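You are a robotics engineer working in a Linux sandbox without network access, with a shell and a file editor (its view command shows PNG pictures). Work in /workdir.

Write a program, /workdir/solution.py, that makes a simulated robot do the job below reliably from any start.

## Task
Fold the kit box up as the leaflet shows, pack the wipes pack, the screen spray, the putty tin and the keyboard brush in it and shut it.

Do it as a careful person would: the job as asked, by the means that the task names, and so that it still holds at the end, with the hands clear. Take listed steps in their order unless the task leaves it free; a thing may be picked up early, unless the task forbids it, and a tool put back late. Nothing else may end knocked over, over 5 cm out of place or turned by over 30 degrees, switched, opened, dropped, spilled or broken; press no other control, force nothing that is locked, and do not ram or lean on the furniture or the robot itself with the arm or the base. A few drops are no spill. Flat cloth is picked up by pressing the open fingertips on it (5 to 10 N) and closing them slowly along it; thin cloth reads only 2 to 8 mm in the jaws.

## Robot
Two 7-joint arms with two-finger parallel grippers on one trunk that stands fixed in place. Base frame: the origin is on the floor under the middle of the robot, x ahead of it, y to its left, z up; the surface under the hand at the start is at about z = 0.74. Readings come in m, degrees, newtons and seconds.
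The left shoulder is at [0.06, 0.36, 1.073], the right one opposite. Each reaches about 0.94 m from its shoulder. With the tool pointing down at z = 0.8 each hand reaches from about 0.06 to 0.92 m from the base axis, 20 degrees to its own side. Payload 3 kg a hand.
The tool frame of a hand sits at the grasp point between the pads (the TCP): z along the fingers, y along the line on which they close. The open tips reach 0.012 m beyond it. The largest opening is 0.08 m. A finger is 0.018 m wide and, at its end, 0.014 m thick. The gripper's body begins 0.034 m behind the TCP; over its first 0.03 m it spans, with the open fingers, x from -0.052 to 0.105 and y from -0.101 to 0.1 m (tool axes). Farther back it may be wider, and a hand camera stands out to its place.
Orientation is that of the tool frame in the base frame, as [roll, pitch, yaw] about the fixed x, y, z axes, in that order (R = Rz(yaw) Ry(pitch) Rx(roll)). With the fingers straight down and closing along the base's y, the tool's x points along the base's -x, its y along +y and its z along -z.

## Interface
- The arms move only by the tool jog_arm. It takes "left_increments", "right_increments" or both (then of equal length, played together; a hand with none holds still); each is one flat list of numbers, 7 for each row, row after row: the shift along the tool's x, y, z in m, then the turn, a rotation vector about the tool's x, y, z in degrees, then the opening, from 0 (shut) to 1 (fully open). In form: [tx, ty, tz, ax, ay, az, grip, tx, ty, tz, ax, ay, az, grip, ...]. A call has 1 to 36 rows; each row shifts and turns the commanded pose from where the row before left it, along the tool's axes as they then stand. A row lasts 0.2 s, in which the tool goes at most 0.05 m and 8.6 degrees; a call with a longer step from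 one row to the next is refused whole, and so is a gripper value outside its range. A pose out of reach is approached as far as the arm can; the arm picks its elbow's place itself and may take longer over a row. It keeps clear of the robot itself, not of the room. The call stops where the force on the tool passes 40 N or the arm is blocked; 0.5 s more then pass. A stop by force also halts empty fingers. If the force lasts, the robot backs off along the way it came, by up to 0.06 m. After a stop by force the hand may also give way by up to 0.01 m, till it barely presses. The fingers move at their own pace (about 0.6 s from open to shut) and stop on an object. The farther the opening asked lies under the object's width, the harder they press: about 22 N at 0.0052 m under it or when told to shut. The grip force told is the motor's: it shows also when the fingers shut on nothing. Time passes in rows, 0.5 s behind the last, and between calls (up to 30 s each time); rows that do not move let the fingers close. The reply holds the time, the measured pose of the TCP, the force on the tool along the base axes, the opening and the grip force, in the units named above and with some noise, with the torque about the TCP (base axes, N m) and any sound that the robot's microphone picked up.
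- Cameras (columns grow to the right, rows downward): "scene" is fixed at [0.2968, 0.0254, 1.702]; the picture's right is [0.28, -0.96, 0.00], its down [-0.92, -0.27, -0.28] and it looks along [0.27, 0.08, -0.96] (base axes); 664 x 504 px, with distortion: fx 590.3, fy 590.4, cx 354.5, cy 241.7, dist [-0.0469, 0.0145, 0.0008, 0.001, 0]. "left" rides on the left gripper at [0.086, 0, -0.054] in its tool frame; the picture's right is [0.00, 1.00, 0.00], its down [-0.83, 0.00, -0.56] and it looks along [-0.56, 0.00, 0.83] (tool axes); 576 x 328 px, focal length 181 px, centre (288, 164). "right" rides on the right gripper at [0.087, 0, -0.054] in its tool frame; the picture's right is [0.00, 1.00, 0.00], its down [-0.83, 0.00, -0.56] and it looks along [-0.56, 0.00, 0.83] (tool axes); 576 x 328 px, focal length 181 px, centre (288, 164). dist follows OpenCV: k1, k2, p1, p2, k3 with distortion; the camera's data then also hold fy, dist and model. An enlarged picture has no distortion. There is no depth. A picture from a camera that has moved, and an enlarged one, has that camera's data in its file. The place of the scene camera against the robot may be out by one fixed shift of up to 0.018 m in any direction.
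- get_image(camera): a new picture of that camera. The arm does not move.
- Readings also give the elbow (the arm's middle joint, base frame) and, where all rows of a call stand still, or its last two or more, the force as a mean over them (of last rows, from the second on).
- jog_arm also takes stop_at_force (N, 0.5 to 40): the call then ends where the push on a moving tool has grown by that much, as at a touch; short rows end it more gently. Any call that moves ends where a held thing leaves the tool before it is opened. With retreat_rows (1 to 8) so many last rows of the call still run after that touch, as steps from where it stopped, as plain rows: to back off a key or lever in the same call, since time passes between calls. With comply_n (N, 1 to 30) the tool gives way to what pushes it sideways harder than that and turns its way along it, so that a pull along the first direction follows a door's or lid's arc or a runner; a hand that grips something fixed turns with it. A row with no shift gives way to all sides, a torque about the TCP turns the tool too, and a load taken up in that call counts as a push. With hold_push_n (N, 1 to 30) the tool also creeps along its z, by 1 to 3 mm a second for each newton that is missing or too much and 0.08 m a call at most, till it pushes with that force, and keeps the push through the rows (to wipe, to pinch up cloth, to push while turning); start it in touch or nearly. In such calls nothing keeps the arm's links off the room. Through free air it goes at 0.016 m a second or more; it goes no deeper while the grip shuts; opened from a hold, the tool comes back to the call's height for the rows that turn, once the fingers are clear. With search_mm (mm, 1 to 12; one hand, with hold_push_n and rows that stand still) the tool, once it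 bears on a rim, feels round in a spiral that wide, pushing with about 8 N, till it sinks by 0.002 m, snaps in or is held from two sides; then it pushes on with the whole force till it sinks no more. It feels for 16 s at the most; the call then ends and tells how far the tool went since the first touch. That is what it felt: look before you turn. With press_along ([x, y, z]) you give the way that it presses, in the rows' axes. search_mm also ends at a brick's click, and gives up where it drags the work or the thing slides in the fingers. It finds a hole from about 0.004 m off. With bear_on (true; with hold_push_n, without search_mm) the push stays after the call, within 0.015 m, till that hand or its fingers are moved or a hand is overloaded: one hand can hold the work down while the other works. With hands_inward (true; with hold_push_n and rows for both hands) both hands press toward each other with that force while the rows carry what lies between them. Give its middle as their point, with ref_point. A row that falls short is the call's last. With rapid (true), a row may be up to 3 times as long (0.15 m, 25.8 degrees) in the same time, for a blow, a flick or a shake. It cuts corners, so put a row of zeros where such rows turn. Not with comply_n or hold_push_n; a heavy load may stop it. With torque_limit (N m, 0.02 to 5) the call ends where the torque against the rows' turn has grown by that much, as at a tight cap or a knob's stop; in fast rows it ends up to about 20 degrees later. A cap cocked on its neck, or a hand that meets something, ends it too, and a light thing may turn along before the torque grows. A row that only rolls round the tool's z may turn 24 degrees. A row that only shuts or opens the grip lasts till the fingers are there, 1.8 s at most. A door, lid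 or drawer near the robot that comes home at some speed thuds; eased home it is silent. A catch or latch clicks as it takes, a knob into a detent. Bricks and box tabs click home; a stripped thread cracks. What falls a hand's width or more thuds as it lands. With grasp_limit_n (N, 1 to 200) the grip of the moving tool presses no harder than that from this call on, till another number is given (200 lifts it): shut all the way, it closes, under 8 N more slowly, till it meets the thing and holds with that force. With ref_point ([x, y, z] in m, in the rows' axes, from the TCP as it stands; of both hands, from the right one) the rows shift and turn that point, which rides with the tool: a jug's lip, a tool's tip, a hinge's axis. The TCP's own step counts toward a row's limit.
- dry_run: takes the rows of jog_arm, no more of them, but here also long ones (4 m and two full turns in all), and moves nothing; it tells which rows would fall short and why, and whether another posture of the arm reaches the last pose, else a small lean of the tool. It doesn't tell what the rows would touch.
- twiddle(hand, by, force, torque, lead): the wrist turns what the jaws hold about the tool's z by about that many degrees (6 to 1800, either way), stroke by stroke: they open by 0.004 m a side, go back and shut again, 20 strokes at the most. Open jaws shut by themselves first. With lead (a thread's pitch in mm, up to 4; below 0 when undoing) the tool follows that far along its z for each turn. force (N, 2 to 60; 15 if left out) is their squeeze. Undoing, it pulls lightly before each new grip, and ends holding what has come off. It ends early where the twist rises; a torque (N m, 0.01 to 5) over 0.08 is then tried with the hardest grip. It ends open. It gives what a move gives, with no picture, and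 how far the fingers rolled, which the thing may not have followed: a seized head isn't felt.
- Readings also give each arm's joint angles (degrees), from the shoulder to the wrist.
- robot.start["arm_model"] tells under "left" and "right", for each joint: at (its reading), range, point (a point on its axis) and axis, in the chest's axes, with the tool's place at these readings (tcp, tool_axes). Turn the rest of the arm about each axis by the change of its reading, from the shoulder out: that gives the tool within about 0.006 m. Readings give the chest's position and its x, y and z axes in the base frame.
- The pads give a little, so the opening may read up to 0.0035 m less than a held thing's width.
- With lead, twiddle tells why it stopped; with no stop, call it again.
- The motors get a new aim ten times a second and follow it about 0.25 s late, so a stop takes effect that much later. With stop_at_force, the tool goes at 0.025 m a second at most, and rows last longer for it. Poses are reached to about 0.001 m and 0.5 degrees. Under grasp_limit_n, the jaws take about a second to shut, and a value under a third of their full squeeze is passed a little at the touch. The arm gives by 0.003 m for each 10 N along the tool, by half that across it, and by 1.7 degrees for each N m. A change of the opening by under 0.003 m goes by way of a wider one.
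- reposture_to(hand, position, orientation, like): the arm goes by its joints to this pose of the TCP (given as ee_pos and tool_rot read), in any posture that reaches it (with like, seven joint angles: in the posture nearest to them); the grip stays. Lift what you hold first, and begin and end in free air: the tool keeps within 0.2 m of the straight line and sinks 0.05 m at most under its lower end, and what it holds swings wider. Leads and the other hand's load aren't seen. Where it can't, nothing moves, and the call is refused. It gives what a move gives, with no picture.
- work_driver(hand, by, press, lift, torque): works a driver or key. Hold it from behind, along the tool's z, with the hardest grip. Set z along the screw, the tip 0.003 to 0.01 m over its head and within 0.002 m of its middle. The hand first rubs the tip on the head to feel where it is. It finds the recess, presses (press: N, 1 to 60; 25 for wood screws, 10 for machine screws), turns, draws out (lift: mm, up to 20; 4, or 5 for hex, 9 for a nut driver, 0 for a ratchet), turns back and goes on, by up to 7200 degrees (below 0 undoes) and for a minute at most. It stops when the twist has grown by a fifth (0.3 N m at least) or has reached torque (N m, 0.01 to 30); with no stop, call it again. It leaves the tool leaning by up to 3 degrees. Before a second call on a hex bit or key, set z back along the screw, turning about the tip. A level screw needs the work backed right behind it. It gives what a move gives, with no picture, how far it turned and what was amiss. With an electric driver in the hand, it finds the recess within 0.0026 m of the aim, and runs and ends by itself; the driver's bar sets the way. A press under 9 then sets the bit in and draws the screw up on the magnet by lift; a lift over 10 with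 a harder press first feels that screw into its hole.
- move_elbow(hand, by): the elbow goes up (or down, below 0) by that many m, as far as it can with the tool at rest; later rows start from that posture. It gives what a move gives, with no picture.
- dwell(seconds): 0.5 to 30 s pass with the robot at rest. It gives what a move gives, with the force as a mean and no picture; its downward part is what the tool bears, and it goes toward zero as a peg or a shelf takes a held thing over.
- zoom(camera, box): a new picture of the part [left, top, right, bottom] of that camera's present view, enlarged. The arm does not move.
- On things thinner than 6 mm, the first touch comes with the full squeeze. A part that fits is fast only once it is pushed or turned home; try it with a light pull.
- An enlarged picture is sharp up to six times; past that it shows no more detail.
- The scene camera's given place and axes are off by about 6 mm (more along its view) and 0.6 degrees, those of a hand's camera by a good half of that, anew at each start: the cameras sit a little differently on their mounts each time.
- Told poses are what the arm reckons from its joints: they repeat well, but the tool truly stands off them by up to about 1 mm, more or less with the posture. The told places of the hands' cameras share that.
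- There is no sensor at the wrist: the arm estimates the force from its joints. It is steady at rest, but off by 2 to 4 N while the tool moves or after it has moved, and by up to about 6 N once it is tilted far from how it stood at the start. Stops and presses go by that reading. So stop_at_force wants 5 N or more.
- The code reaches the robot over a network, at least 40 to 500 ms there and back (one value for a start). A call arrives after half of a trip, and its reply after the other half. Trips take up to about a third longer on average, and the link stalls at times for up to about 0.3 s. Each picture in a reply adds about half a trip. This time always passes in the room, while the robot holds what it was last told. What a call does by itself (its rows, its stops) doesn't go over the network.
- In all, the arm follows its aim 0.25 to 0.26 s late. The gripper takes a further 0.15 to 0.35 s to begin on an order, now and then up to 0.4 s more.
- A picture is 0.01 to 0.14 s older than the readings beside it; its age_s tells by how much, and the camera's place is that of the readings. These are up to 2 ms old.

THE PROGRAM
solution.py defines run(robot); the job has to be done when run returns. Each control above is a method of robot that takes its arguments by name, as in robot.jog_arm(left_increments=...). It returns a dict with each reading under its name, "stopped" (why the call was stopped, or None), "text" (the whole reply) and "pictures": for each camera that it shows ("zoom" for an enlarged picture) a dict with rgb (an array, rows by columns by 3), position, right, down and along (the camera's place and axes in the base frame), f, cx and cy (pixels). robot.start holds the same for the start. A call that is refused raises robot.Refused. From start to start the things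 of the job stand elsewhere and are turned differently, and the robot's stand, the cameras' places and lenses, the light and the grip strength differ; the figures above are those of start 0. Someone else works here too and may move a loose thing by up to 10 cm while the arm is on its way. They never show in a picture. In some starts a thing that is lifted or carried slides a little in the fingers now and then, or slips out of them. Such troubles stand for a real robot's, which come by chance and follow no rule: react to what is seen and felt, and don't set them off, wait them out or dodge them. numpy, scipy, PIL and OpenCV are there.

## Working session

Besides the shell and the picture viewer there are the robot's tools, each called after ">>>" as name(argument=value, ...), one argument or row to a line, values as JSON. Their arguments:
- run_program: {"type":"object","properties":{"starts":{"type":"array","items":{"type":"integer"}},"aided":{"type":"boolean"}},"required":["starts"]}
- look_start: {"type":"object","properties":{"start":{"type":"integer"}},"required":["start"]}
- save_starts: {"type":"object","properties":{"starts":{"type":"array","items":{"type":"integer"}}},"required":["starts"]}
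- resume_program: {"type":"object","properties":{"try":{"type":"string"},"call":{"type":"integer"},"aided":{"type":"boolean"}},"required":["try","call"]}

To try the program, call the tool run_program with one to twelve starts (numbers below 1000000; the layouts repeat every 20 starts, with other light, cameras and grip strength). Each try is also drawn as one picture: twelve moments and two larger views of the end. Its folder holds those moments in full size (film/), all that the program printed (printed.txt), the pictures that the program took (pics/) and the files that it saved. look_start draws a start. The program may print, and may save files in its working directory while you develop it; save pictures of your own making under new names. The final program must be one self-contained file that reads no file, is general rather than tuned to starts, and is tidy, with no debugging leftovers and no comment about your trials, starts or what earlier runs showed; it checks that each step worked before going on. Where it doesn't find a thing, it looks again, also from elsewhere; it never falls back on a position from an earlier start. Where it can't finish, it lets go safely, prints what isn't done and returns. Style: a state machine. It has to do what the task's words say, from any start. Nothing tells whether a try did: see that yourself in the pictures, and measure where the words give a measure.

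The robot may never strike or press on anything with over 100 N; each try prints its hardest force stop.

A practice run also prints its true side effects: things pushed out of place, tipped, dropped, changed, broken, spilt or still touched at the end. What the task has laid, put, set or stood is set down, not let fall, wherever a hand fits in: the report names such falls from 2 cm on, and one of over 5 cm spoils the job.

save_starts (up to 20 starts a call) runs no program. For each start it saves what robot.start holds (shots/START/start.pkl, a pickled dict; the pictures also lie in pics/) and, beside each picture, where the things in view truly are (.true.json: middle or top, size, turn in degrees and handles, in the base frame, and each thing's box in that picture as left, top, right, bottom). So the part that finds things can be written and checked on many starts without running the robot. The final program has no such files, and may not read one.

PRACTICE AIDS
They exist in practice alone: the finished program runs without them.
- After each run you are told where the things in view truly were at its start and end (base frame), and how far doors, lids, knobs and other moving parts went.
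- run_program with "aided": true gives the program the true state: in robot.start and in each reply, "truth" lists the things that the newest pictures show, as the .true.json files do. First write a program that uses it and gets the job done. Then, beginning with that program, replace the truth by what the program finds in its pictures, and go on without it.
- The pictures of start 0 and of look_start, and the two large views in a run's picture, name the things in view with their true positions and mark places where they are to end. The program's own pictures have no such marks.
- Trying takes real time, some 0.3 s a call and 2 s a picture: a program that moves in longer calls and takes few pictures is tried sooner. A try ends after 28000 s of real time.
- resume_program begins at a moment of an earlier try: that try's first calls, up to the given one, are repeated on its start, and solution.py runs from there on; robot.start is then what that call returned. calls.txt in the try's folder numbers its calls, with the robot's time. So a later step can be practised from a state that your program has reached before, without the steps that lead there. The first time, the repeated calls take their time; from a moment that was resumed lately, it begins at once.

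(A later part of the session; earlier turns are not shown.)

```bash
cd /workdir && sed -n 1,420p src/e_job.py
```

```text
# --------------------------------------------------------------------------------------- job

ALONG = upright(180)
TOWARD_FRONT, TOWARD_LID = upright(-90), upright(90)
TOE = vec(-FINGER_WIDTH / 2, 0, 12)
WALLS = [f'{side} wall' for side in SIDES.values()]
EARS = [name for name in PANELS if name.endswith('ear')]
LOCKED = WALLS + ['far front ear', 'near front ear', 'front', 'rim', 'inner']
WINGS = ['far wing', 'near wing']
LID_FLAPS = WINGS + ['flap']
CREASED = {'far wing': 75, 'near wing': 30, 'flap': 80}
RIM_Y, RIM_Z = -81.0, 52.0
WRIST = vec(0, 0, -207)
OVER_WALLS, OVER_LID = 68.0, 180.0
WING_ROOM = 73.0
ARM_REACH = 770.0
TRAY = [(0, -90), (80, -60), (-80, -60)]
FOR_FOLDING = Needs(
    None, [(-95, 0), (42, 165), (0, -170)], [(146, -68, 68), (126, -140, 137), (80, -215, 331), (112, 160, 280)],
    [((-145, -24), 335, 900), ((-110, -115), 350, 900), ((0, -200), 355, 900), ((-42, -215), 335, 900)],
    [((-145, 24), 335, 900), ((42, 116), 340, 900)])
FOR_CREASING = Needs(
    0, TRAY + [(-112, 175), (-112, 265), (45, 330), (-45, 330)], [(118, -114, 350), (145, 170, 300)],
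    [((0, 270), 0, 730), ((0, -81), 395, 900)],
    [((-86, 220), 350, 900), ((-68, 260), 365, 900), ((0, 330), 350, 900), ((176, 220), 0, 700)])
FOR_PICKING = Needs(
    12, TRAY + [(-80, 84)], [(115, -120, 100), (200, 60, 370)],
    [((0, -81), 380, 900), ((40, 35), 0, 720)], [((0, 210), 370, 900), ((40, -30), 0, 720)])
FOR_SHUTTING = Needs(
    -7, TRAY + [(-80, 84)], [], [((0, -200), 400, 900)], [((-100, 330), 420, 900), ((-50, 60), 0, 640)])

# After a trouble in a state: the folds that are measured again, and the state that goes on if it is another.
FRONT_FOLDS, LID_FOLDS = ['front', 'rim', 'inner'], ['back', 'lid', 'near wing']
UNSURE = {'start_side_walls': WALLS, 'fold_side_walls': WALLS, 'start_front_wall': ['front'],
          'roll_front_wall': FRONT_FOLDS, 'lock_front_wall': FRONT_FOLDS, 'start_lid_flaps': LID_FLAPS,
          'crease_lid_flaps': LID_FLAPS, 'raise_back_wall': ['back'], 'pick_thing': ['back'], 'pack_thing': ['back'],
          'check_packing': ['back'], 'shut_lid': LID_FOLDS, 'check_lid': LID_FOLDS}
GO_BACK = {'lock_front_wall': 'roll_front_wall', 'pick_thing': 'check_packing', 'pack_thing': 'check_packing',
           'clear_way': 'check_packing', 'check_lid': 'shut_lid'}
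Load = namedtuple('Load', 'hand home opening lift', defaults=(10,))


def lean(direction, angle):
    """Tilts an upright tool so that its wrist goes in a level direction."""
    return rot(np.cross(Z, direction), angle)


LEANING_OUT = lean(-Y, 33) @ TOWARD_FRONT


def inner_toe(s):
    """The fingertips' edge that faces the box when an ALONG hand stands on its side s."""
    return vec(s * FINGER_WIDTH / 2, 0, 12)


def edge_of(crease, length, fold):
    """Where (outward, height) the outer corner of a panel's free edge is at this fold."""
    c, s = cs(fold)
    return crease + length * c + CARD / 2 * s, CARD / 2 + length * s - CARD / 2 * c


def outside(first_length, first, total, reach, offset=CARD / 2):
    """(outward, height) of a point off the outer face of a panel that hangs on a first, folded one."""
    (c, s), (C, S) = cs(first), cs(total)
    return first_length * c + reach * C + offset * S, CARD / 2 + first_length * s + reach * S - offset * C


class Job:
    """The state machine: each state does one step, checks it and names the next state."""

    def __init__(self, robot):
        self.robot = robot
        self.arms = Arms(robot)
        self.cameras = {'scene': Camera(10, 0.6), 'left': Camera(2.5, 0.3), 'right': Camera(2.5, 0.3)}
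        self.box = self.table = None
        self.farthest = math.inf
        self.front_hand = self.lid_hand = None
        self.spots, self.facing = {}, dict.fromkeys(THINGS, 0 * X)
        self.packed, self.cleared = [], []
        self.holding = False
        self.load = self.held = self.troubled = None

    def run(self, state='survey'):
        failures = Counter()
        while state != 'done':
            try:
                state = self.step(state)
            except Trouble as trouble:
                print(f"{state.replace('_', ' ')}: {trouble}")
                self.let_go()
                if state != 'take_stock':
                    self.troubled = state
                failures[self.troubled, len(self.packed)] += 1
                if max(failures.values()) > 4:
                    print(f"not done: {self.troubled.replace('_', ' ')} and the steps after it")
                    return
                state = 'survey' if state == 'survey' else 'take_stock'

    def step(self, state):
        return getattr(self, state)()

    # ------------------------------------------------------------------------------ helpers

    def at(self, point, R, opening=None, using=TIP):
        """The pose that puts a point of the tool on a point of the box frame."""
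        box = self.box
        return Pose(box.world(point - R @ using), box.axes @ R @ np.diag([1.0, box.hand, 1.0]), opening)

    def by(self, hand, x, y, z, opening=None):
        return self.arms.shifted(hand, self.box.axes @ vec(x, y, z), opening)

    def raised(self, hand, height, opening=None):
        """The hand's pose with its tips straight above, at this height at least."""
        return self.arms.shifted(hand, max(0.0, TABLE + height + 12 - self.arms.aim[hand].p[2]) * Z, opening)

    def expect(self, **folds):
        self.box = self.box.changed({name.replace('_', ' '): angle for name, angle in folds.items()})

    def view(self, camera):
        picture = self.arms.call('get_image', camera=camera)['pictures'][camera]
        view = View(picture, self.cameras[camera], self.arms.parts())
        if self.table:
            view.leave_out_wood(self.table)
        return view

    def look(self, scans=None, views=None):
        """Measures where the box is and the folds named in scans, each among its angles."""
        views, scans = views or [self.view(hand) for hand in HANDS], scans or {}
        spreads = {'x': 10, 'y': 10, 'yaw': 3}
        locked = LOCKED if self.box.folds['inner'] == 90 else ['rim', 'inner']
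        spreads.update({name: 4 for name, angle in self.box.folds.items() if angle and name not in locked})
        spreads.update(dict.fromkeys(scans, 6))

        def refine(box):
            box = box.changed({name: box.folds[name] for name in scans})
            if scans:
                place = fit_box(views, box, spreads, (12, 5)).box
                box = box.changed({name: place.value(name) for name in spreads if name not in scans})
                for name, angles in scans.items():
                    box = box.changed({name: scan_fold(views, box, name, angles)})
            return fit_box(views, box, spreads, (5, 2.5) if scans else (12, 5, 2.5))

        fit = refine(self.box)
        if fit.share < 0.7:
            fit = max(fit, refine(climb(views, self.box)), key=lambda f: f.count)
        if fit.share < 0.45 or fit.count < 40:
            raise Trouble('the box is not where it was')
        moved = max(np.linalg.norm(fit.box.world(p) - self.box.world(p)) for p in (-90 * Y, 250 * Y))
        self.box = fit.box
        return moved

    def approach(self, paths, scans=None):
        """Brings the hands to the ends of paths(), again if the box is then seen elsewhere."""
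        self.arms.spread()
        self.arms.move(paths())
        self.arms.spread()
        for _ in range(3):
            if self.look(scans) < 12:
                return
            self.arms.move({hand: path[-1:] for hand, path in paths().items()})
        raise Trouble('the box keeps moving')

    def hold(self, hand, point, R, force, opening=None, using=TIP, direction=-Z):
        """Sets the fingertips on a point of the card and keeps it pressed down."""
        self.arms.move({hand: [self.at(point + 14 * Z, R, opening, using), self.at(point + 2 * Z, R, None, using)]},
                       step=25, rest=1)
        if not self.arms.press(hand, force, direction=self.box.axes @ direction):
            raise Trouble('the holding hand found no card under it')

    def skim(self, hand, pose):
        """Slides the toe of pose(height, gap) up to an edge, as low as it goes freely; tells that height."""
        arms = self.arms
        for clearance in (0.9, 1.5, 2.1):
            arms.move({hand: [pose(14, 7), pose(2.5, 7)]}, step=25, rest=1)
            height = clearance + arms.aim[hand].p[2] - arms.pose(hand).p[2]
            try:
                arms.move({hand: [pose(height, 7)]}, step=0.6)
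                arms.move({hand: [pose(height, -3)]}, step=2.5, rest=1)
                return height
            except Trouble:
                arms.take_aim(hand)
        raise Trouble('the fingertips drag on the table')

    def let_go(self):
        """Puts back what a hand has taken up and lifts both hands clear of everything."""
        arms, load = self.arms, self.load
        self.holding, self.load, arms.carrying = False, None, False
        for hand in sorted(HANDS, key=lambda hand: bool(load) and hand == load.hand):
            try:
                if load and hand == load.hand and arms.opening(hand) > 4:
                    self.put_back(load)
                elif arms.opening(hand) > max(4, arms.aim[hand].opening + 2):
                    arms.grip(hand, min(arms.opening(hand) + 16, FULL_OPENING))
                arms.move({hand: [self.raised(hand, 190)]}, step=15)
            except Trouble as trouble:
                print(f'letting go: {trouble}')

    def put_back(self, load):
        """Sets a load down where it was taken up, or on what is in the way, and opens the hand."""
        arms, (hand, home, opening, lift) = self.arms, load
        over = [home._replace(p=home.p + height * Z) for height in (lift, min(lift, 30))]
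        with contextlib.suppress(Trouble):
            arms.move({hand: [self.raised(hand, over[0].p[2] - TABLE - TIP[2]), *over]}, step=20)
        arms.lower(hand, home, 10)
        arms.grip(hand, opening)

    def parked(self, hand):
        """A pose beside the table, out of the other hand's way and of the scene camera's view."""
        return Pose(vec(430, 470 * self.arms.chains[hand].side, TABLE + 240), ALONG, FULL_OPENING)

    def watching(self, heading=90, x=0, apart=140, height=180):
        """Poses from which both hand cameras, turned outward to this heading, see the whole box."""
        return {hand: [self.at((x, 70 + s * apart, height), upright(s * heading), FULL_OPENING)]
                for hand, s in ((self.front_hand, -1), (self.lid_hand, 1))}

    def overlook(self):
        """Takes both hands up, over a raised lid, and to where they see the whole box."""
        self.arms.move({hand: [self.raised(hand, OVER_LID)] + path for hand, path in self.watching().items()})
        self.arms.spread()

    def side_hands(self):
        """The hand for each side wall, chosen so that the arms do not cross."""
        hands = (self.lid_hand, self.front_hand)
        return dict(zip((1, -1), hands if self.box.yaw * self.box.hand > 3 else hands[::-1]))

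    def stagger(self, hand):
        return 1 if hand == self.lid_hand else -1

    def best_place(self, needs):
        return choose_place(self.box, needs, self.table,
                            [bulk(name, spot) for name, spot in self.spots.items() if name not in self.packed],
                            self.farthest, [self.arms.chains[h].shoulder for h in (self.front_hand, self.lid_hand)])

    def in_tray(self, point):
        return (abs(self.box.local(point)[:2]) < (SIDE_X, BACK_Y)).all()

    def on_table(self, point):
        return point[0] > self.table.near and self.table.right < point[1] < self.table.left

    def sight(self, view, name):
        return sight(view, name, self.in_tray, CARD) or sight(view, name, self.on_table)

    def note_things(self, views, names=THINGS):
        """Notes where the views show these things; tells the names of those that they show well."""
        seen = []
        for name in names:
            sightings = [s for s in (self.sight(view, name) for view in views) if s and s.miss < 3]
            if sightings:
                self.facing[name] = 0.7 * self.facing[name] + sum(s.facing for s in sightings)
                self.spots[name] = blend(THINGS[name], sightings, self.facing[name])
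                seen.append(name)
        return seen

    def find_things(self, names):
        """Looks for these things, from other places too, until all of them have been seen."""
        arms, missing = self.arms, set(names)
        for y, z in ((None, None), (470, 240), (180, 220), (330, 200)):
            if y:
                arms.move({hand: [self.raised(hand, OVER_LID),
                                  self.parked(hand)._replace(p=vec(self.box.x + 20, y * arms.chains[hand].side, TABLE + z))]
                           for hand in HANDS})
            missing -= set(self.note_things([self.view(camera) for camera in self.cameras]))
            if not missing:
                return
        raise Trouble(f"not found: {', '.join(missing)}")

    # ------------------------------------------------------------------------------- states

    def survey(self):
        """Finds the blank and, from several views with each hand, the errors of the cameras' mounts."""
        arms = self.arms
        for hand in HANDS:
            arms.swing(hand, self.parked(hand))
        scene = self.view('scene')
        fit = fit_box([scene], search_box(scene, None), {'x': 20, 'y': 20, 'yaw': 4})
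        if fit.count < 60:
            raise Trouble('the blank is not in view')
        self.box = fit.box
        self.lid_hand, self.front_hand = HANDS[::self.box.hand]
        views = []
        for station in ((90,), (0, 45, 140, 190), (90, 0, 205, 100), (180, -45)):
            arms.move(self.watching(*station))
            views += [self.view(hand) for hand in HANDS]
        spreads = {'x': 30, 'y': 30, 'yaw': 5}
        box = fit_box(views, climb(views, self.box), spreads, (20, 12)).box
        fit = fit_box(views, box, spreads, (12, 6, 3, 2.5), [self.cameras[hand] for hand in HANDS])
        if fit.share < 0.65:
            raise Trouble('the views of the blank do not agree')
        self.box = fit.box
        fit_box([scene], self.box, {}, (25, 12, 6, 3), [self.cameras['scene']])
        self.table = find_table([scene] + views, self.box)
        self.note_things([scene] + views)
        return 'place_blank'

    def take_stock(self):
        """After a trouble, finds the box again and measures the folds that may have changed."""
        scans = dict.fromkeys(UNSURE.get(self.troubled, ()), range(0, 101, 4))
        try:
            self.overlook()
            self.look(scans)
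        except Trouble:
            self.arms.move({hand: [self.parked(hand)] for hand in HANDS})
            scene = self.view('scene')
            self.box = climb([scene], search_box(scene, self.box.folds, self.box.hand))
            self.overlook()
            self.look(scans)
        return GO_BACK.get(self.troubled, self.troubled)

    def place_blank(self):
        """Pushes the blank by its edges, until both hands have room to work on it."""
        for _ in range(4):
            goal = self.best_place(FOR_FOLDING)
            if goal is None:
                break
            x, y, _ = self.box.local(goal.origin)
            if y > 15:
                self.push_blank(self.front_hand, vec(0, -190, 0), -90, y)
            elif y < -15:
                self.push_blank(self.lid_hand, vec(0, FLAP_Y + FLAP_LEN, 0), 90, -y)
            else:
                self.push_blank(self.side_hands()[-1], vec(-SIDE_X - SIDE_LEN, 40, 0), 180, x)
        return 'start_side_walls'

    def push_blank(self, hand, edge, heading, distance):
        """Pushes with both fingertips on an edge of the blank that faces this heading."""
        arms, outward = self.arms, vec(*cs(heading), 0)

        def toes(z, gap):
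            return self.at(edge + gap * outward + z * Z, upright(heading), FULL_OPENING, TOE)

        self.approach(lambda: {**self.watching(apart=240), hand: [toes(50, 7)]})
        floor = self.skim(hand, toes)
        arms.move({hand: [toes(floor, -distance)]}, step=6, rest=1)
        arms.move({hand: [toes(floor + 3, 6 - distance), toes(70, 6 - distance)]}, step=15)
        self.box = self.box.changed(dict(zip('xy', self.box.world(-distance * outward))))
        arms.move(self.watching())
        self.look()

    def start_side_walls(self):
        """Breaks the two side creases, so that both walls stand off the table."""
        for _ in range(4):
            flat = [s for s, side in SIDES.items() if self.box.folds[f'{side} wall'] < 7]
            if not flat:
                return 'fold_side_walls'
            self.lever_side_wall(flat[0])
        raise Trouble('a side wall still lies flat')

    def lever_side_wall(self, s):
        """One hand pins the wall on side s while the other lifts the blank by the opposite edge."""
        arms, pinning, lifting = self.arms, self.side_hands()[s], self.side_hands()[-s]
        pin, pin_R = vec(s * 98, 24 * self.stagger(pinning), CARD), lean(s * X, 20 if s > 0 else 8) @ ALONG
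        y = 24 * self.stagger(lifting)
        edge, height = edge_of(SIDE_X, SIDE_LEN, self.box.folds[f'{SIDES[-s]} wall'])
        self.approach(lambda: self.abreast({
            pinning: self.at(pin + 55 * Z, pin_R, FULL_OPENING, inner_toe(-s)),
            lifting: self.at((-s * 98, y, max(55, height + 25)), ALONG, 60, inner_toe(-s))}))
        contact = inner_toe(-s) - (min(height, 25) if height > 6 else 0) * Z

        def beside(z, gap=6.0):
            return self.at((-s * (edge + gap), y, z), ALONG, None, inner_toe(-s))

        arms.move({lifting: [beside(height + 18)]})
        if height <= 6:
            floor = self.skim(lifting, beside)
        else:
            floor = max(2.5, height - 25)
            arms.move({lifting: [beside(floor)]}, step=15)
            arms.move({lifting: [beside(floor, -3)]}, step=3)
        self.hold(pinning, pin, pin_R, 24, using=inner_toe(-s), direction=pin_R[:, 2])
        if not arms.press(lifting, 10, 14, self.box.axes @ (s * X), give=0.45):
            raise Trouble('the lifting hand found no edge')
        crease = vec(s * SIDE_X, y, floor)
        spoke = self.box.local(arms.aim[lifting].p) + ALONG @ contact - crease

        def lifted(angle, slack=0.0):
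            point = crease + rot(s * Y, angle) @ (spoke + slack * unit(spoke))
            return self.at(point, lean(X, angle / 5 if s < 0 else 0) @ ALONG, None, contact)

        arms.move({lifting: [lifted(a) for a in (1.5, *range(4, 49, 3))]}, step=12, rest=3)
        arms.move({lifting: [lifted(a) for a in (40, 34, 28, 22, 17)] + [lifted(13, 5), lifted(8, 9)]}, step=12)
        arms.move({pinning: [self.by(pinning, s, 0, 7), self.by(pinning, s * 3, 0, 19)]}, step=3)
        arms.move({pinning: [self.raised(pinning, 60)],
                   lifting: [self.raised(lifting, 60), self.at((-s * 98, y, 60), ALONG, None, inner_toe(-s))]})
        self.box = self.box.changed({f'{SIDES[s]} wall': 14.0})
        self.look({wall: range(0, 60, 3) for wall in WALLS if self.box.folds[wall]})

    def abreast(self, poses):
        """Paths to these poses on which the hands first part along x and then pass each other."""
        paths = {}
        for hand, pose in poses.items():
            now, goal = self.box.local(self.arms.aim[hand].p), self.box.local(pose.p)
            paths[hand] = [pose._replace(p=self.box.world((max(goal[0], min(now[0], -100)), now[1], goal[2]))), pose]
        return paths

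    def fold_side_walls(self):
        """Squeezes both side walls well past upright, so that they spring back to nearly upright."""
        arms, hands = self.arms, self.side_hands()
        start = {s: min(self.box.folds[f'{side} wall'], 70) for s, side in SIDES.items()}
        edges = {s: edge_of(SIDE_X, SIDE_LEN, start[s]) for s in SIDES}

        def toe(s, x, z, tilt=0.0):
            return self.at((s * x, 22 * self.stagger(hands[s]), z), lean(s * X, tilt) @ ALONG, 70, inner_toe(s))

        def pushing(s, fold, squeeze):
            if fold > 80:
                c, sine = cs(fold)
                z = min(32.0, 1.5 + 44 * sine - 1.5 * c)
                tilt = min(fold - 80, 55) * (0.55 if s > 0 else 0.38)
                x = SIDE_X + (1.5 + (z - 1.5) * c) / sine
                return toe(s, x - squeeze * sine, z + squeeze * c, tilt)
            x, z = edge_of(SIDE_X, SIDE_LEN, fold)
            return toe(s, x - squeeze, float(np.clip(z - min(13, edges[s][1] - 3), 3, 32)))

        def both(steps):
            return {hands[s]: [pushing(s, max(fold, start[s]), squeeze) for fold, squeeze in steps] for s in SIDES}

        self.approach(lambda: self.abreast({hands[s]: toe(s, 100, max(55, edges[s][1] + 20)) for s in SIDES}))
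        arms.move({hands[s]: [toe(s, edges[s][0] + 7, edges[s][1] + 16), pushing(s, start[s], -7)] for s in SIDES},
```

```bash
cd /workdir && sed -n 420,700p src/e_job.py
```

```text
        arms.move({hands[s]: [toe(s, edges[s][0] + 7, edges[s][1] + 16), pushing(s, start[s], -7)] for s in SIDES},
                  step=20)
        arms.move(both([(fold, 3) for fold in (0, 22, 30, 40, 50, 60, 70, 80, 92, 105, 118, 130)]), step=5)
        self.expect(far_wall=130, near_wall=130)
        before = self.box
        self.look(dict.fromkeys(WALLS, range(0, 150, 5)))
        x, y, _ = before.world(before.local(self.box.origin) * X)
        self.box = before.changed({'x': x, 'y': y})
        arms.move(both([(138, 3), (144, 4), (150, 5)]), step=3)
        arms.call('dwell', seconds=10)
        arms.move(both([(138, 0), (120, -3), (100, -3), (80, -4), (70, -10)]), step=10)
        arms.move({hands[s]: [toe(s, 100, 75)] for s in SIDES})
        self.expect(far_wall=88, near_wall=88, **dict.fromkeys(EARS, -16))
        self.look(dict.fromkeys(WALLS, range(0, 100, 4)))
        if min(self.box.folds[wall] for wall in WALLS) < 72:
            raise Trouble('a side wall did not come up')
        return 'fold_front_ears'

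    def sweep_ear(self, hand, s, end, top):
        """Sweeps an ear at the front (end -1) or back (end 1) of side wall s inward, up to top.

        The finger pushes low down and rises as it goes, so that the wall is not tipped inward.
        """
        name = f"{SIDES[s]} {'back' if end > 0 else 'front'} ear"
        slope = cs(self.box.folds[f'{SIDES[s]} wall'])[0]

        def behind(fold, gap=0.0, z=None, opening=30):
            c, sine = cs(fold)
            off = CARD / 2 + gap + (FINGER_THICKNESS + 5) * max(0.0, -c)
            point = (s * (SIDE_X + 15 * slope - 45 * sine + off * c), end * (EAR_Y + 45 * c + off * sine),
                     z or float(np.clip(12 + fold / 6, 12, 22)))
            R = lean(s * X, 5 * c) @ lean(end * Y, 15 + 5 * max(0.0, -c)) @ upright(90 * end)
            return self.at(point, R, opening, TOE + s * end * opening / 2 * Y)

        fold, rest = self.box.folds[name], 0.55 * top - 5
        first, clear = fold - 10 if fold > 15 else float(np.clip(fold - 10, -42, -26)), 8 + 35 * max(slope, 0)
        self.arms.move({hand: [behind(first, clear, 68, 44), behind(first, clear, 55, 44)]})
        self.arms.move({hand: [behind(first, clear, None, 44)]}, step=15)
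        self.arms.move({hand: [behind(a) for a in np.linspace(first + 10, top, 9)]}, step=15, rest=3)
        self.arms.move({hand: [behind(a) for a in np.linspace(top, rest - 10, 5)[1:]] + [behind(rest - 15, 6, 72)]},
                       step=22)
        self.box = self.box.changed({name: rest})

    def hold_base(self, goal, scans=None):
        """The lid hand holds the base down while the front hand goes to goal()."""
        front, lid = self.front_hand, self.lid_hand
        if self.holding:
            return self.arms.move({front: [goal()]})

        def apart():
            return {hand: [self.at((self.box.local(self.arms.aim[hand].p)[0] * 0.4, y, 140), ALONG)]
                    for hand, y in ((front, -130), (lid, 140))}

        self.arms.move({hand: [self.raised(hand, 75)] + path for hand, path in apart().items()})
        self.approach(lambda: {front: [goal()], lid: [self.at((42, 116, 85), ALONG, FULL_OPENING)]}, scans)
        self.hold(lid, vec(42, 116, CARD), ALONG, 17)
        self.holding = True

    def fold_front_ears(self):
        ears = {s: f'{side} front ear' for s, side in SIDES.items()}
        scans = dict.fromkeys(ears.values(), range(-45, 100, 5))
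        self.hold_base(lambda: self.at((0, -150, 110), TOWARD_FRONT, 44), scans)
        for s, ear in ears.items():
            if self.box.folds[ear] < 62:
                self.sweep_ear(self.front_hand, s, -1, 148)
        self.arms.move({self.front_hand: [self.at((0, -150, 110), TOWARD_FRONT)]})
        self.look(scans)
        if min(self.box.folds[ear] for ear in ears.values()) < 40:
            raise Trouble('a front ear still sticks out')
        return 'start_front_wall'

    def start_front_wall(self):
        """Picks the front flaps up by their edge, a little at first, until their creases are broken."""
        hand, arms = self.front_hand, self.arms

        def toe(angle, squeeze, z=0.0):
            c, s = cs(angle)
            radius = ROLL_LEN + 1 - squeeze
            return self.at((0, FRONT_Y - radius * c, z + radius * s), lean(-Y, min(1.2 * angle, 16)) @ TOWARD_FRONT, 0, TOE)

        self.hold_base(lambda: toe(0, -8, 60))
        arms.spread(hand)
        for angles in ((4, 8), (4, 8, 14, 20, 30, 40, 50)):
            floor = self.skim(hand, lambda z, gap: toe(0, -2 - gap, z))
            arms.press(hand, 9, 12, self.box.axes @ Y, give=0.45)
            squeeze = (arms.aim[hand].p - toe(0, 0, floor).p) @ self.box.axes @ Y
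            arms.move({hand: [toe(a, squeeze + min(a, 16) / 4, floor) for a in angles]}, step=12)
            arms.move({hand: [toe(angles[-1] * 0.45, squeeze + 3, floor), toe(angles[-1] * 0.4, -10, floor)]}, step=12)
        arms.move({hand: [self.at((0, -190, 110), TOWARD_FRONT)]})
        self.expect(front=16)
        self.look({'front': range(0, 45, 3)})
        if self.box.folds['front'] < 7:
            raise Trouble('the front wall still lies flat')
        return 'roll_front_wall'

    def astride(self, y, z, opening, tilt=0.0):
        """The front hand astride the front wall, with the tip of its outer pad at (y, z)."""
        return self.at((-42, y, z), lean(-Y, tilt) @ ALONG, opening, vec(0, -opening / 2, 12))

    def roll_front_wall(self):
        """One finger raises the front wall and rolls its inner half over the ears; the other backs the wall."""
        hand, arms = self.front_hand, self.arms

        def toe(y, z, tilt=0.0):
            opening = float(np.clip(y + 198, 0, 44))
            return self.at((-42, y, z), lean(-Y, tilt) @ ALONG, opening, vec(0, opening / 2 + FINGER_THICKNESS, 12))

        def at_edge(front, total):
            y, z = outside(FRONT_LEN, front, total, 55)
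            return toe(FRONT_Y - y - 1.8, z - 13.3)

        def on_face(front, total, tilt):
            y, z = outside(FRONT_LEN, front, total, 41, -0.3)
            return toe(FRONT_Y - y, z, tilt)

        self.hold_base(lambda: toe(-205, 50))
        arms.spread(hand)
        arms.move({hand: [toe(-198, 18)]}, step=25)
        arms.move({hand: [at_edge(*a) for a in ((14, 21), (20, 35), (24, 50), (26, 65), (26, 80), (26, 95), (26, 108))]},
                  step=10)
        arms.move({hand: [on_face(*a) for a in ((45, 118, 0), (60, 130, 0), (72, 146, 5), (80, 160, 12), (86, 168, 16))]},
                  step=8)
        arms.move({hand: [self.astride(*a) for a in ((-93, 44, 38, 16), (-86, 45, 30, 16), (-86, 40, 30, 12),
                                                     (-86, 34, 30, 8), (-86, 25, 30, 4), (-86, 16, 30), (-86, 14, 22))]},
                  step=3)
        self.expect(**dict.fromkeys(LOCKED, 90))
        return 'lock_front_wall'

    def lock_front_wall(self):
        """Pinches the rolled wall lower and lower until its two tabs click into their slots."""
        hand, arms = self.front_hand, self.arms
        for z in (14, 10, *[8] * 7):
            with contextlib.suppress(Trouble):
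                width = arms.opening(hand)
                arms.move({hand: [self.astride(-86, z, width + 4)]}, step=3, rest=1)
                arms.move({hand: [self.astride(-88, z, max(9, width - 6))._replace(opening=0)]}, step=3, rest=2)
                if arms.opening(hand) < 11:
                    arms.grip(hand, arms.opening(hand) + 0.5)
                    arms.press(hand, 24, 5)
            if arms.clicks >= 2:
                break
        arms.move({hand: [self.astride(-94, 9, 26)]}, rest=1)
        arms.move({hand: [self.astride(-94, 70, 26), self.at((0, RIM_Y, 70), TOWARD_FRONT, FULL_OPENING)]})
        self.seat_rim()
        if arms.clicks < 2:
            raise Trouble('the tabs did not click')
        return 'make_room'

    def seat_rim(self):
        """Presses the top of the front wall level, which drives its tabs all the way home."""
        self.hold(self.front_hand, vec(0, RIM_Y, RIM_Z), TOWARD_FRONT, 22, FULL_OPENING)
        self.arms.move({self.front_hand: [self.by(self.front_hand, 0, 0, 20)]}, step=10)

    def move_box(self, needs):
        """Draws the box by its front wall to the place that suits these needs best."""
        arms, goal = self.arms, self.best_place(needs)
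        if goal is None:
            return
        self.pinch_front_wall(lambda: self.watching()[self.lid_hand][0])
        start = self.box

        def carried(hand, share, height):
            box = start.changed({n: (1 - share) * start.value(n) + share * goal.value(n) for n in ('x', 'y', 'yaw')})
            pose = arms.aim[hand]
            return Pose(box.world(start.local(pose.p) + height * Z), rot(Z, box.yaw - start.yaw) @ pose.R)

        steps = (0, 4), (0.5, 4), (1, 4), (1, 0)
        arms.move({hand: [carried(hand, *step) for step in steps] for hand in HANDS}, step=15, turn=3, rest=1)
        self.box = goal
        self.release()
        if self.look() > 20:
            raise Trouble('the box did not come along')

    def make_room(self):
        """Brings the lid onto the table, clear of the things and within reach of both hands."""
        arms = self.arms
        self.holding = False
        arms.move({hand: [self.raised(hand, 70)] for hand in HANDS}, step=20)
        arms.move(self.watching(180))
        self.find_things(THINGS)
        self.farthest = np.median([spot.p[0] for spot in self.spots.values()]) - 70
        self.move_box(FOR_CREASING)
        return 'fold_back_ears'

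    def hold_front_wall(self, goal, force, scans=None):
        """The front hand stands on the front wall, leaning out of the way, while the lid hand goes to goal()."""
        front, lid = self.front_hand, self.lid_hand
        point, R = vec(0, -86, 51), LEANING_OUT
        self.holding = False
        self.arms.move({lid: [self.raised(lid, 80)]}, step=20)
        self.approach(lambda: {front: [self.at(point + 40 * Z, R, FULL_OPENING)], lid: [goal()]}, scans)
        self.hold(front, point, R, force)

    def fold_back_ears(self):
        hand, ears = self.lid_hand, {s: f'{side} back ear' for s, side in SIDES.items()}
        scans = dict.fromkeys(ears.values(), range(-45, 105, 5))
        self.hold_front_wall(lambda: self.at((0, 150, 130), TOWARD_LID, 44), 22, scans)
        for s, ear in ears.items():
            if self.box.folds[ear] < 75:
                self.sweep_ear(hand, s, 1, 176)
        self.arms.move({hand: [self.at((0, 170, 130), TOWARD_LID)],
                        self.front_hand: [self.raised(self.front_hand, 90)]}, step=25)
        self.look(scans)
        if min(self.box.folds[ear] for ear in ears.values()) < 65:
            raise Trouble('a back ear still sticks out')
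        return 'start_lid_flaps'

    def pinch_front_wall(self, goal, x=0):
        """The front hand takes the tray by its front wall at x, while the lid hand goes to goal()."""
        hand, arms = self.front_hand, self.arms
        self.approach(lambda: {hand: [self.at((x, RIM_Y, 85), ALONG, 30)], self.lid_hand: [goal()]})
        arms.move({hand: [self.at((x, RIM_Y, 65), ALONG)]})
        if arms.lower(hand, self.at((x, RIM_Y, 26 + x / 10), ALONG), 12) > 5:
            raise Trouble('a finger landed on the front wall')
        self.load = Load(hand, arms.aim[hand]._replace(opening=0), 30)
        arms.grip(hand, 0)
        if not 6 < arms.opening(hand) < 14:
            raise Trouble('the fingers missed the front wall')
        return arms.aim[hand]

    def release(self):
        """Opens the hand that holds something and lifts it off."""
        hand = self.load.hand
        self.arms.grip(hand, self.load.opening)
        self.load, self.arms.carrying = None, False
        self.arms.move({hand: [self.raised(hand, 100)]}, step=20)

    def tipped(self, pose, pivot, axis, angle, share=1.0):
        """A pose carried round a level axis of the box frame; the tool turns by a share of the angle."""
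        centre, axis = self.box.world(pivot), self.box.hand * self.box.axes @ axis
        return Pose(centre + rot(axis, angle) @ (pose.p - centre), rot(axis, angle * share) @ pose.R, pose.opening)

    def start_lid_flaps(self):
        """Breaks the creases of both wings and the flap: each is pinned while the tray is tipped toward it."""
        front, lid, arms = self.front_hand, self.lid_hand, self.arms
        flat = [name for name in LID_FLAPS if self.box.folds[name] < 9]

        def lever(name, pin, R, opening, heel, outward, tip):
            arms.move({lid: [self.at(pin + 55 * Z, R, opening, heel)]})
            arms.spread(lid)
            self.hold(lid, pin, R, 28, using=heel, direction=R[:, 2])
            arms.move({front: [tip(a) for a in (10, 20, 30, 40, 50)]}, step=25, rest=2)
            arms.move({front: [tip(a) for a in (40, 30, 21)]}, step=25, rest=1)
            arms.move({lid: [self.by(lid, *(3 * outward + 10 * Z)), self.by(lid, *(8 * outward + 60 * Z))]}, step=10)
            arms.move({front: [tip(a) for a in (10, 4)]}, step=25)
            arms.move({front: [tip(0)]}, step=3, rest=1)
            self.box = self.box.changed({name: 16})

        def pitched(angle):
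            back = self.tipped(self.at((0, 108, 1.5), ALONG, None, 0 * TIP), (0, FLAP_Y, 1.5), -X, angle)
            pose = self.tipped(home, (0, 108, 1.5), -X, max(0.6 * angle, angle - 14))
            return pose._replace(p=pose.p + back.p - self.box.world((0, 108, 1.5)))

        def lever_wing(s, tilt, share):
            lever(f'{SIDES[s]} wing', vec(s * 94, 220, CARD), lean(s * X, tilt) @ ALONG, 60, inner_toe(-s), s * X,
                  lambda angle: self.tipped(home, (s * WING_X, 0, 1.5), s * Y, angle, share))

        def waiting():
            return self.at((0, 220, 110), ALONG, 60)

        if 'near wing' in flat:
            home = self.pinch_front_wall(waiting, 46)
            lever_wing(-1, 8, 0.4)
            self.release()
        if set(flat) - {'near wing'}:
            home = self.pinch_front_wall(waiting)
            if 'far wing' in flat:
                lever_wing(1, 22, 0.8)
            if 'flap' in flat:
                lever('flap', vec(0, 312, CARD), lean(Y, 10) @ TOWARD_LID, 70, TOE * (-1, 1, 1), Y, pitched)
            self.release()
        arms.move({lid: [self.at((0, 300, 130), TOWARD_LID)]})
        self.look(dict.fromkeys(flat, range(0, 40, 3)))
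        if min(self.box.folds[name] for name in LID_FLAPS) < 8:
            raise Trouble('a wing or the flap still lies flat')
        return 'crease_lid_flaps'

    def crease_lid_flaps(self):
        """Creases the far wing and the flap till they stay square, and the near wing so that it springs out.

        That spring against the side wall is what keeps the lid shut.
```

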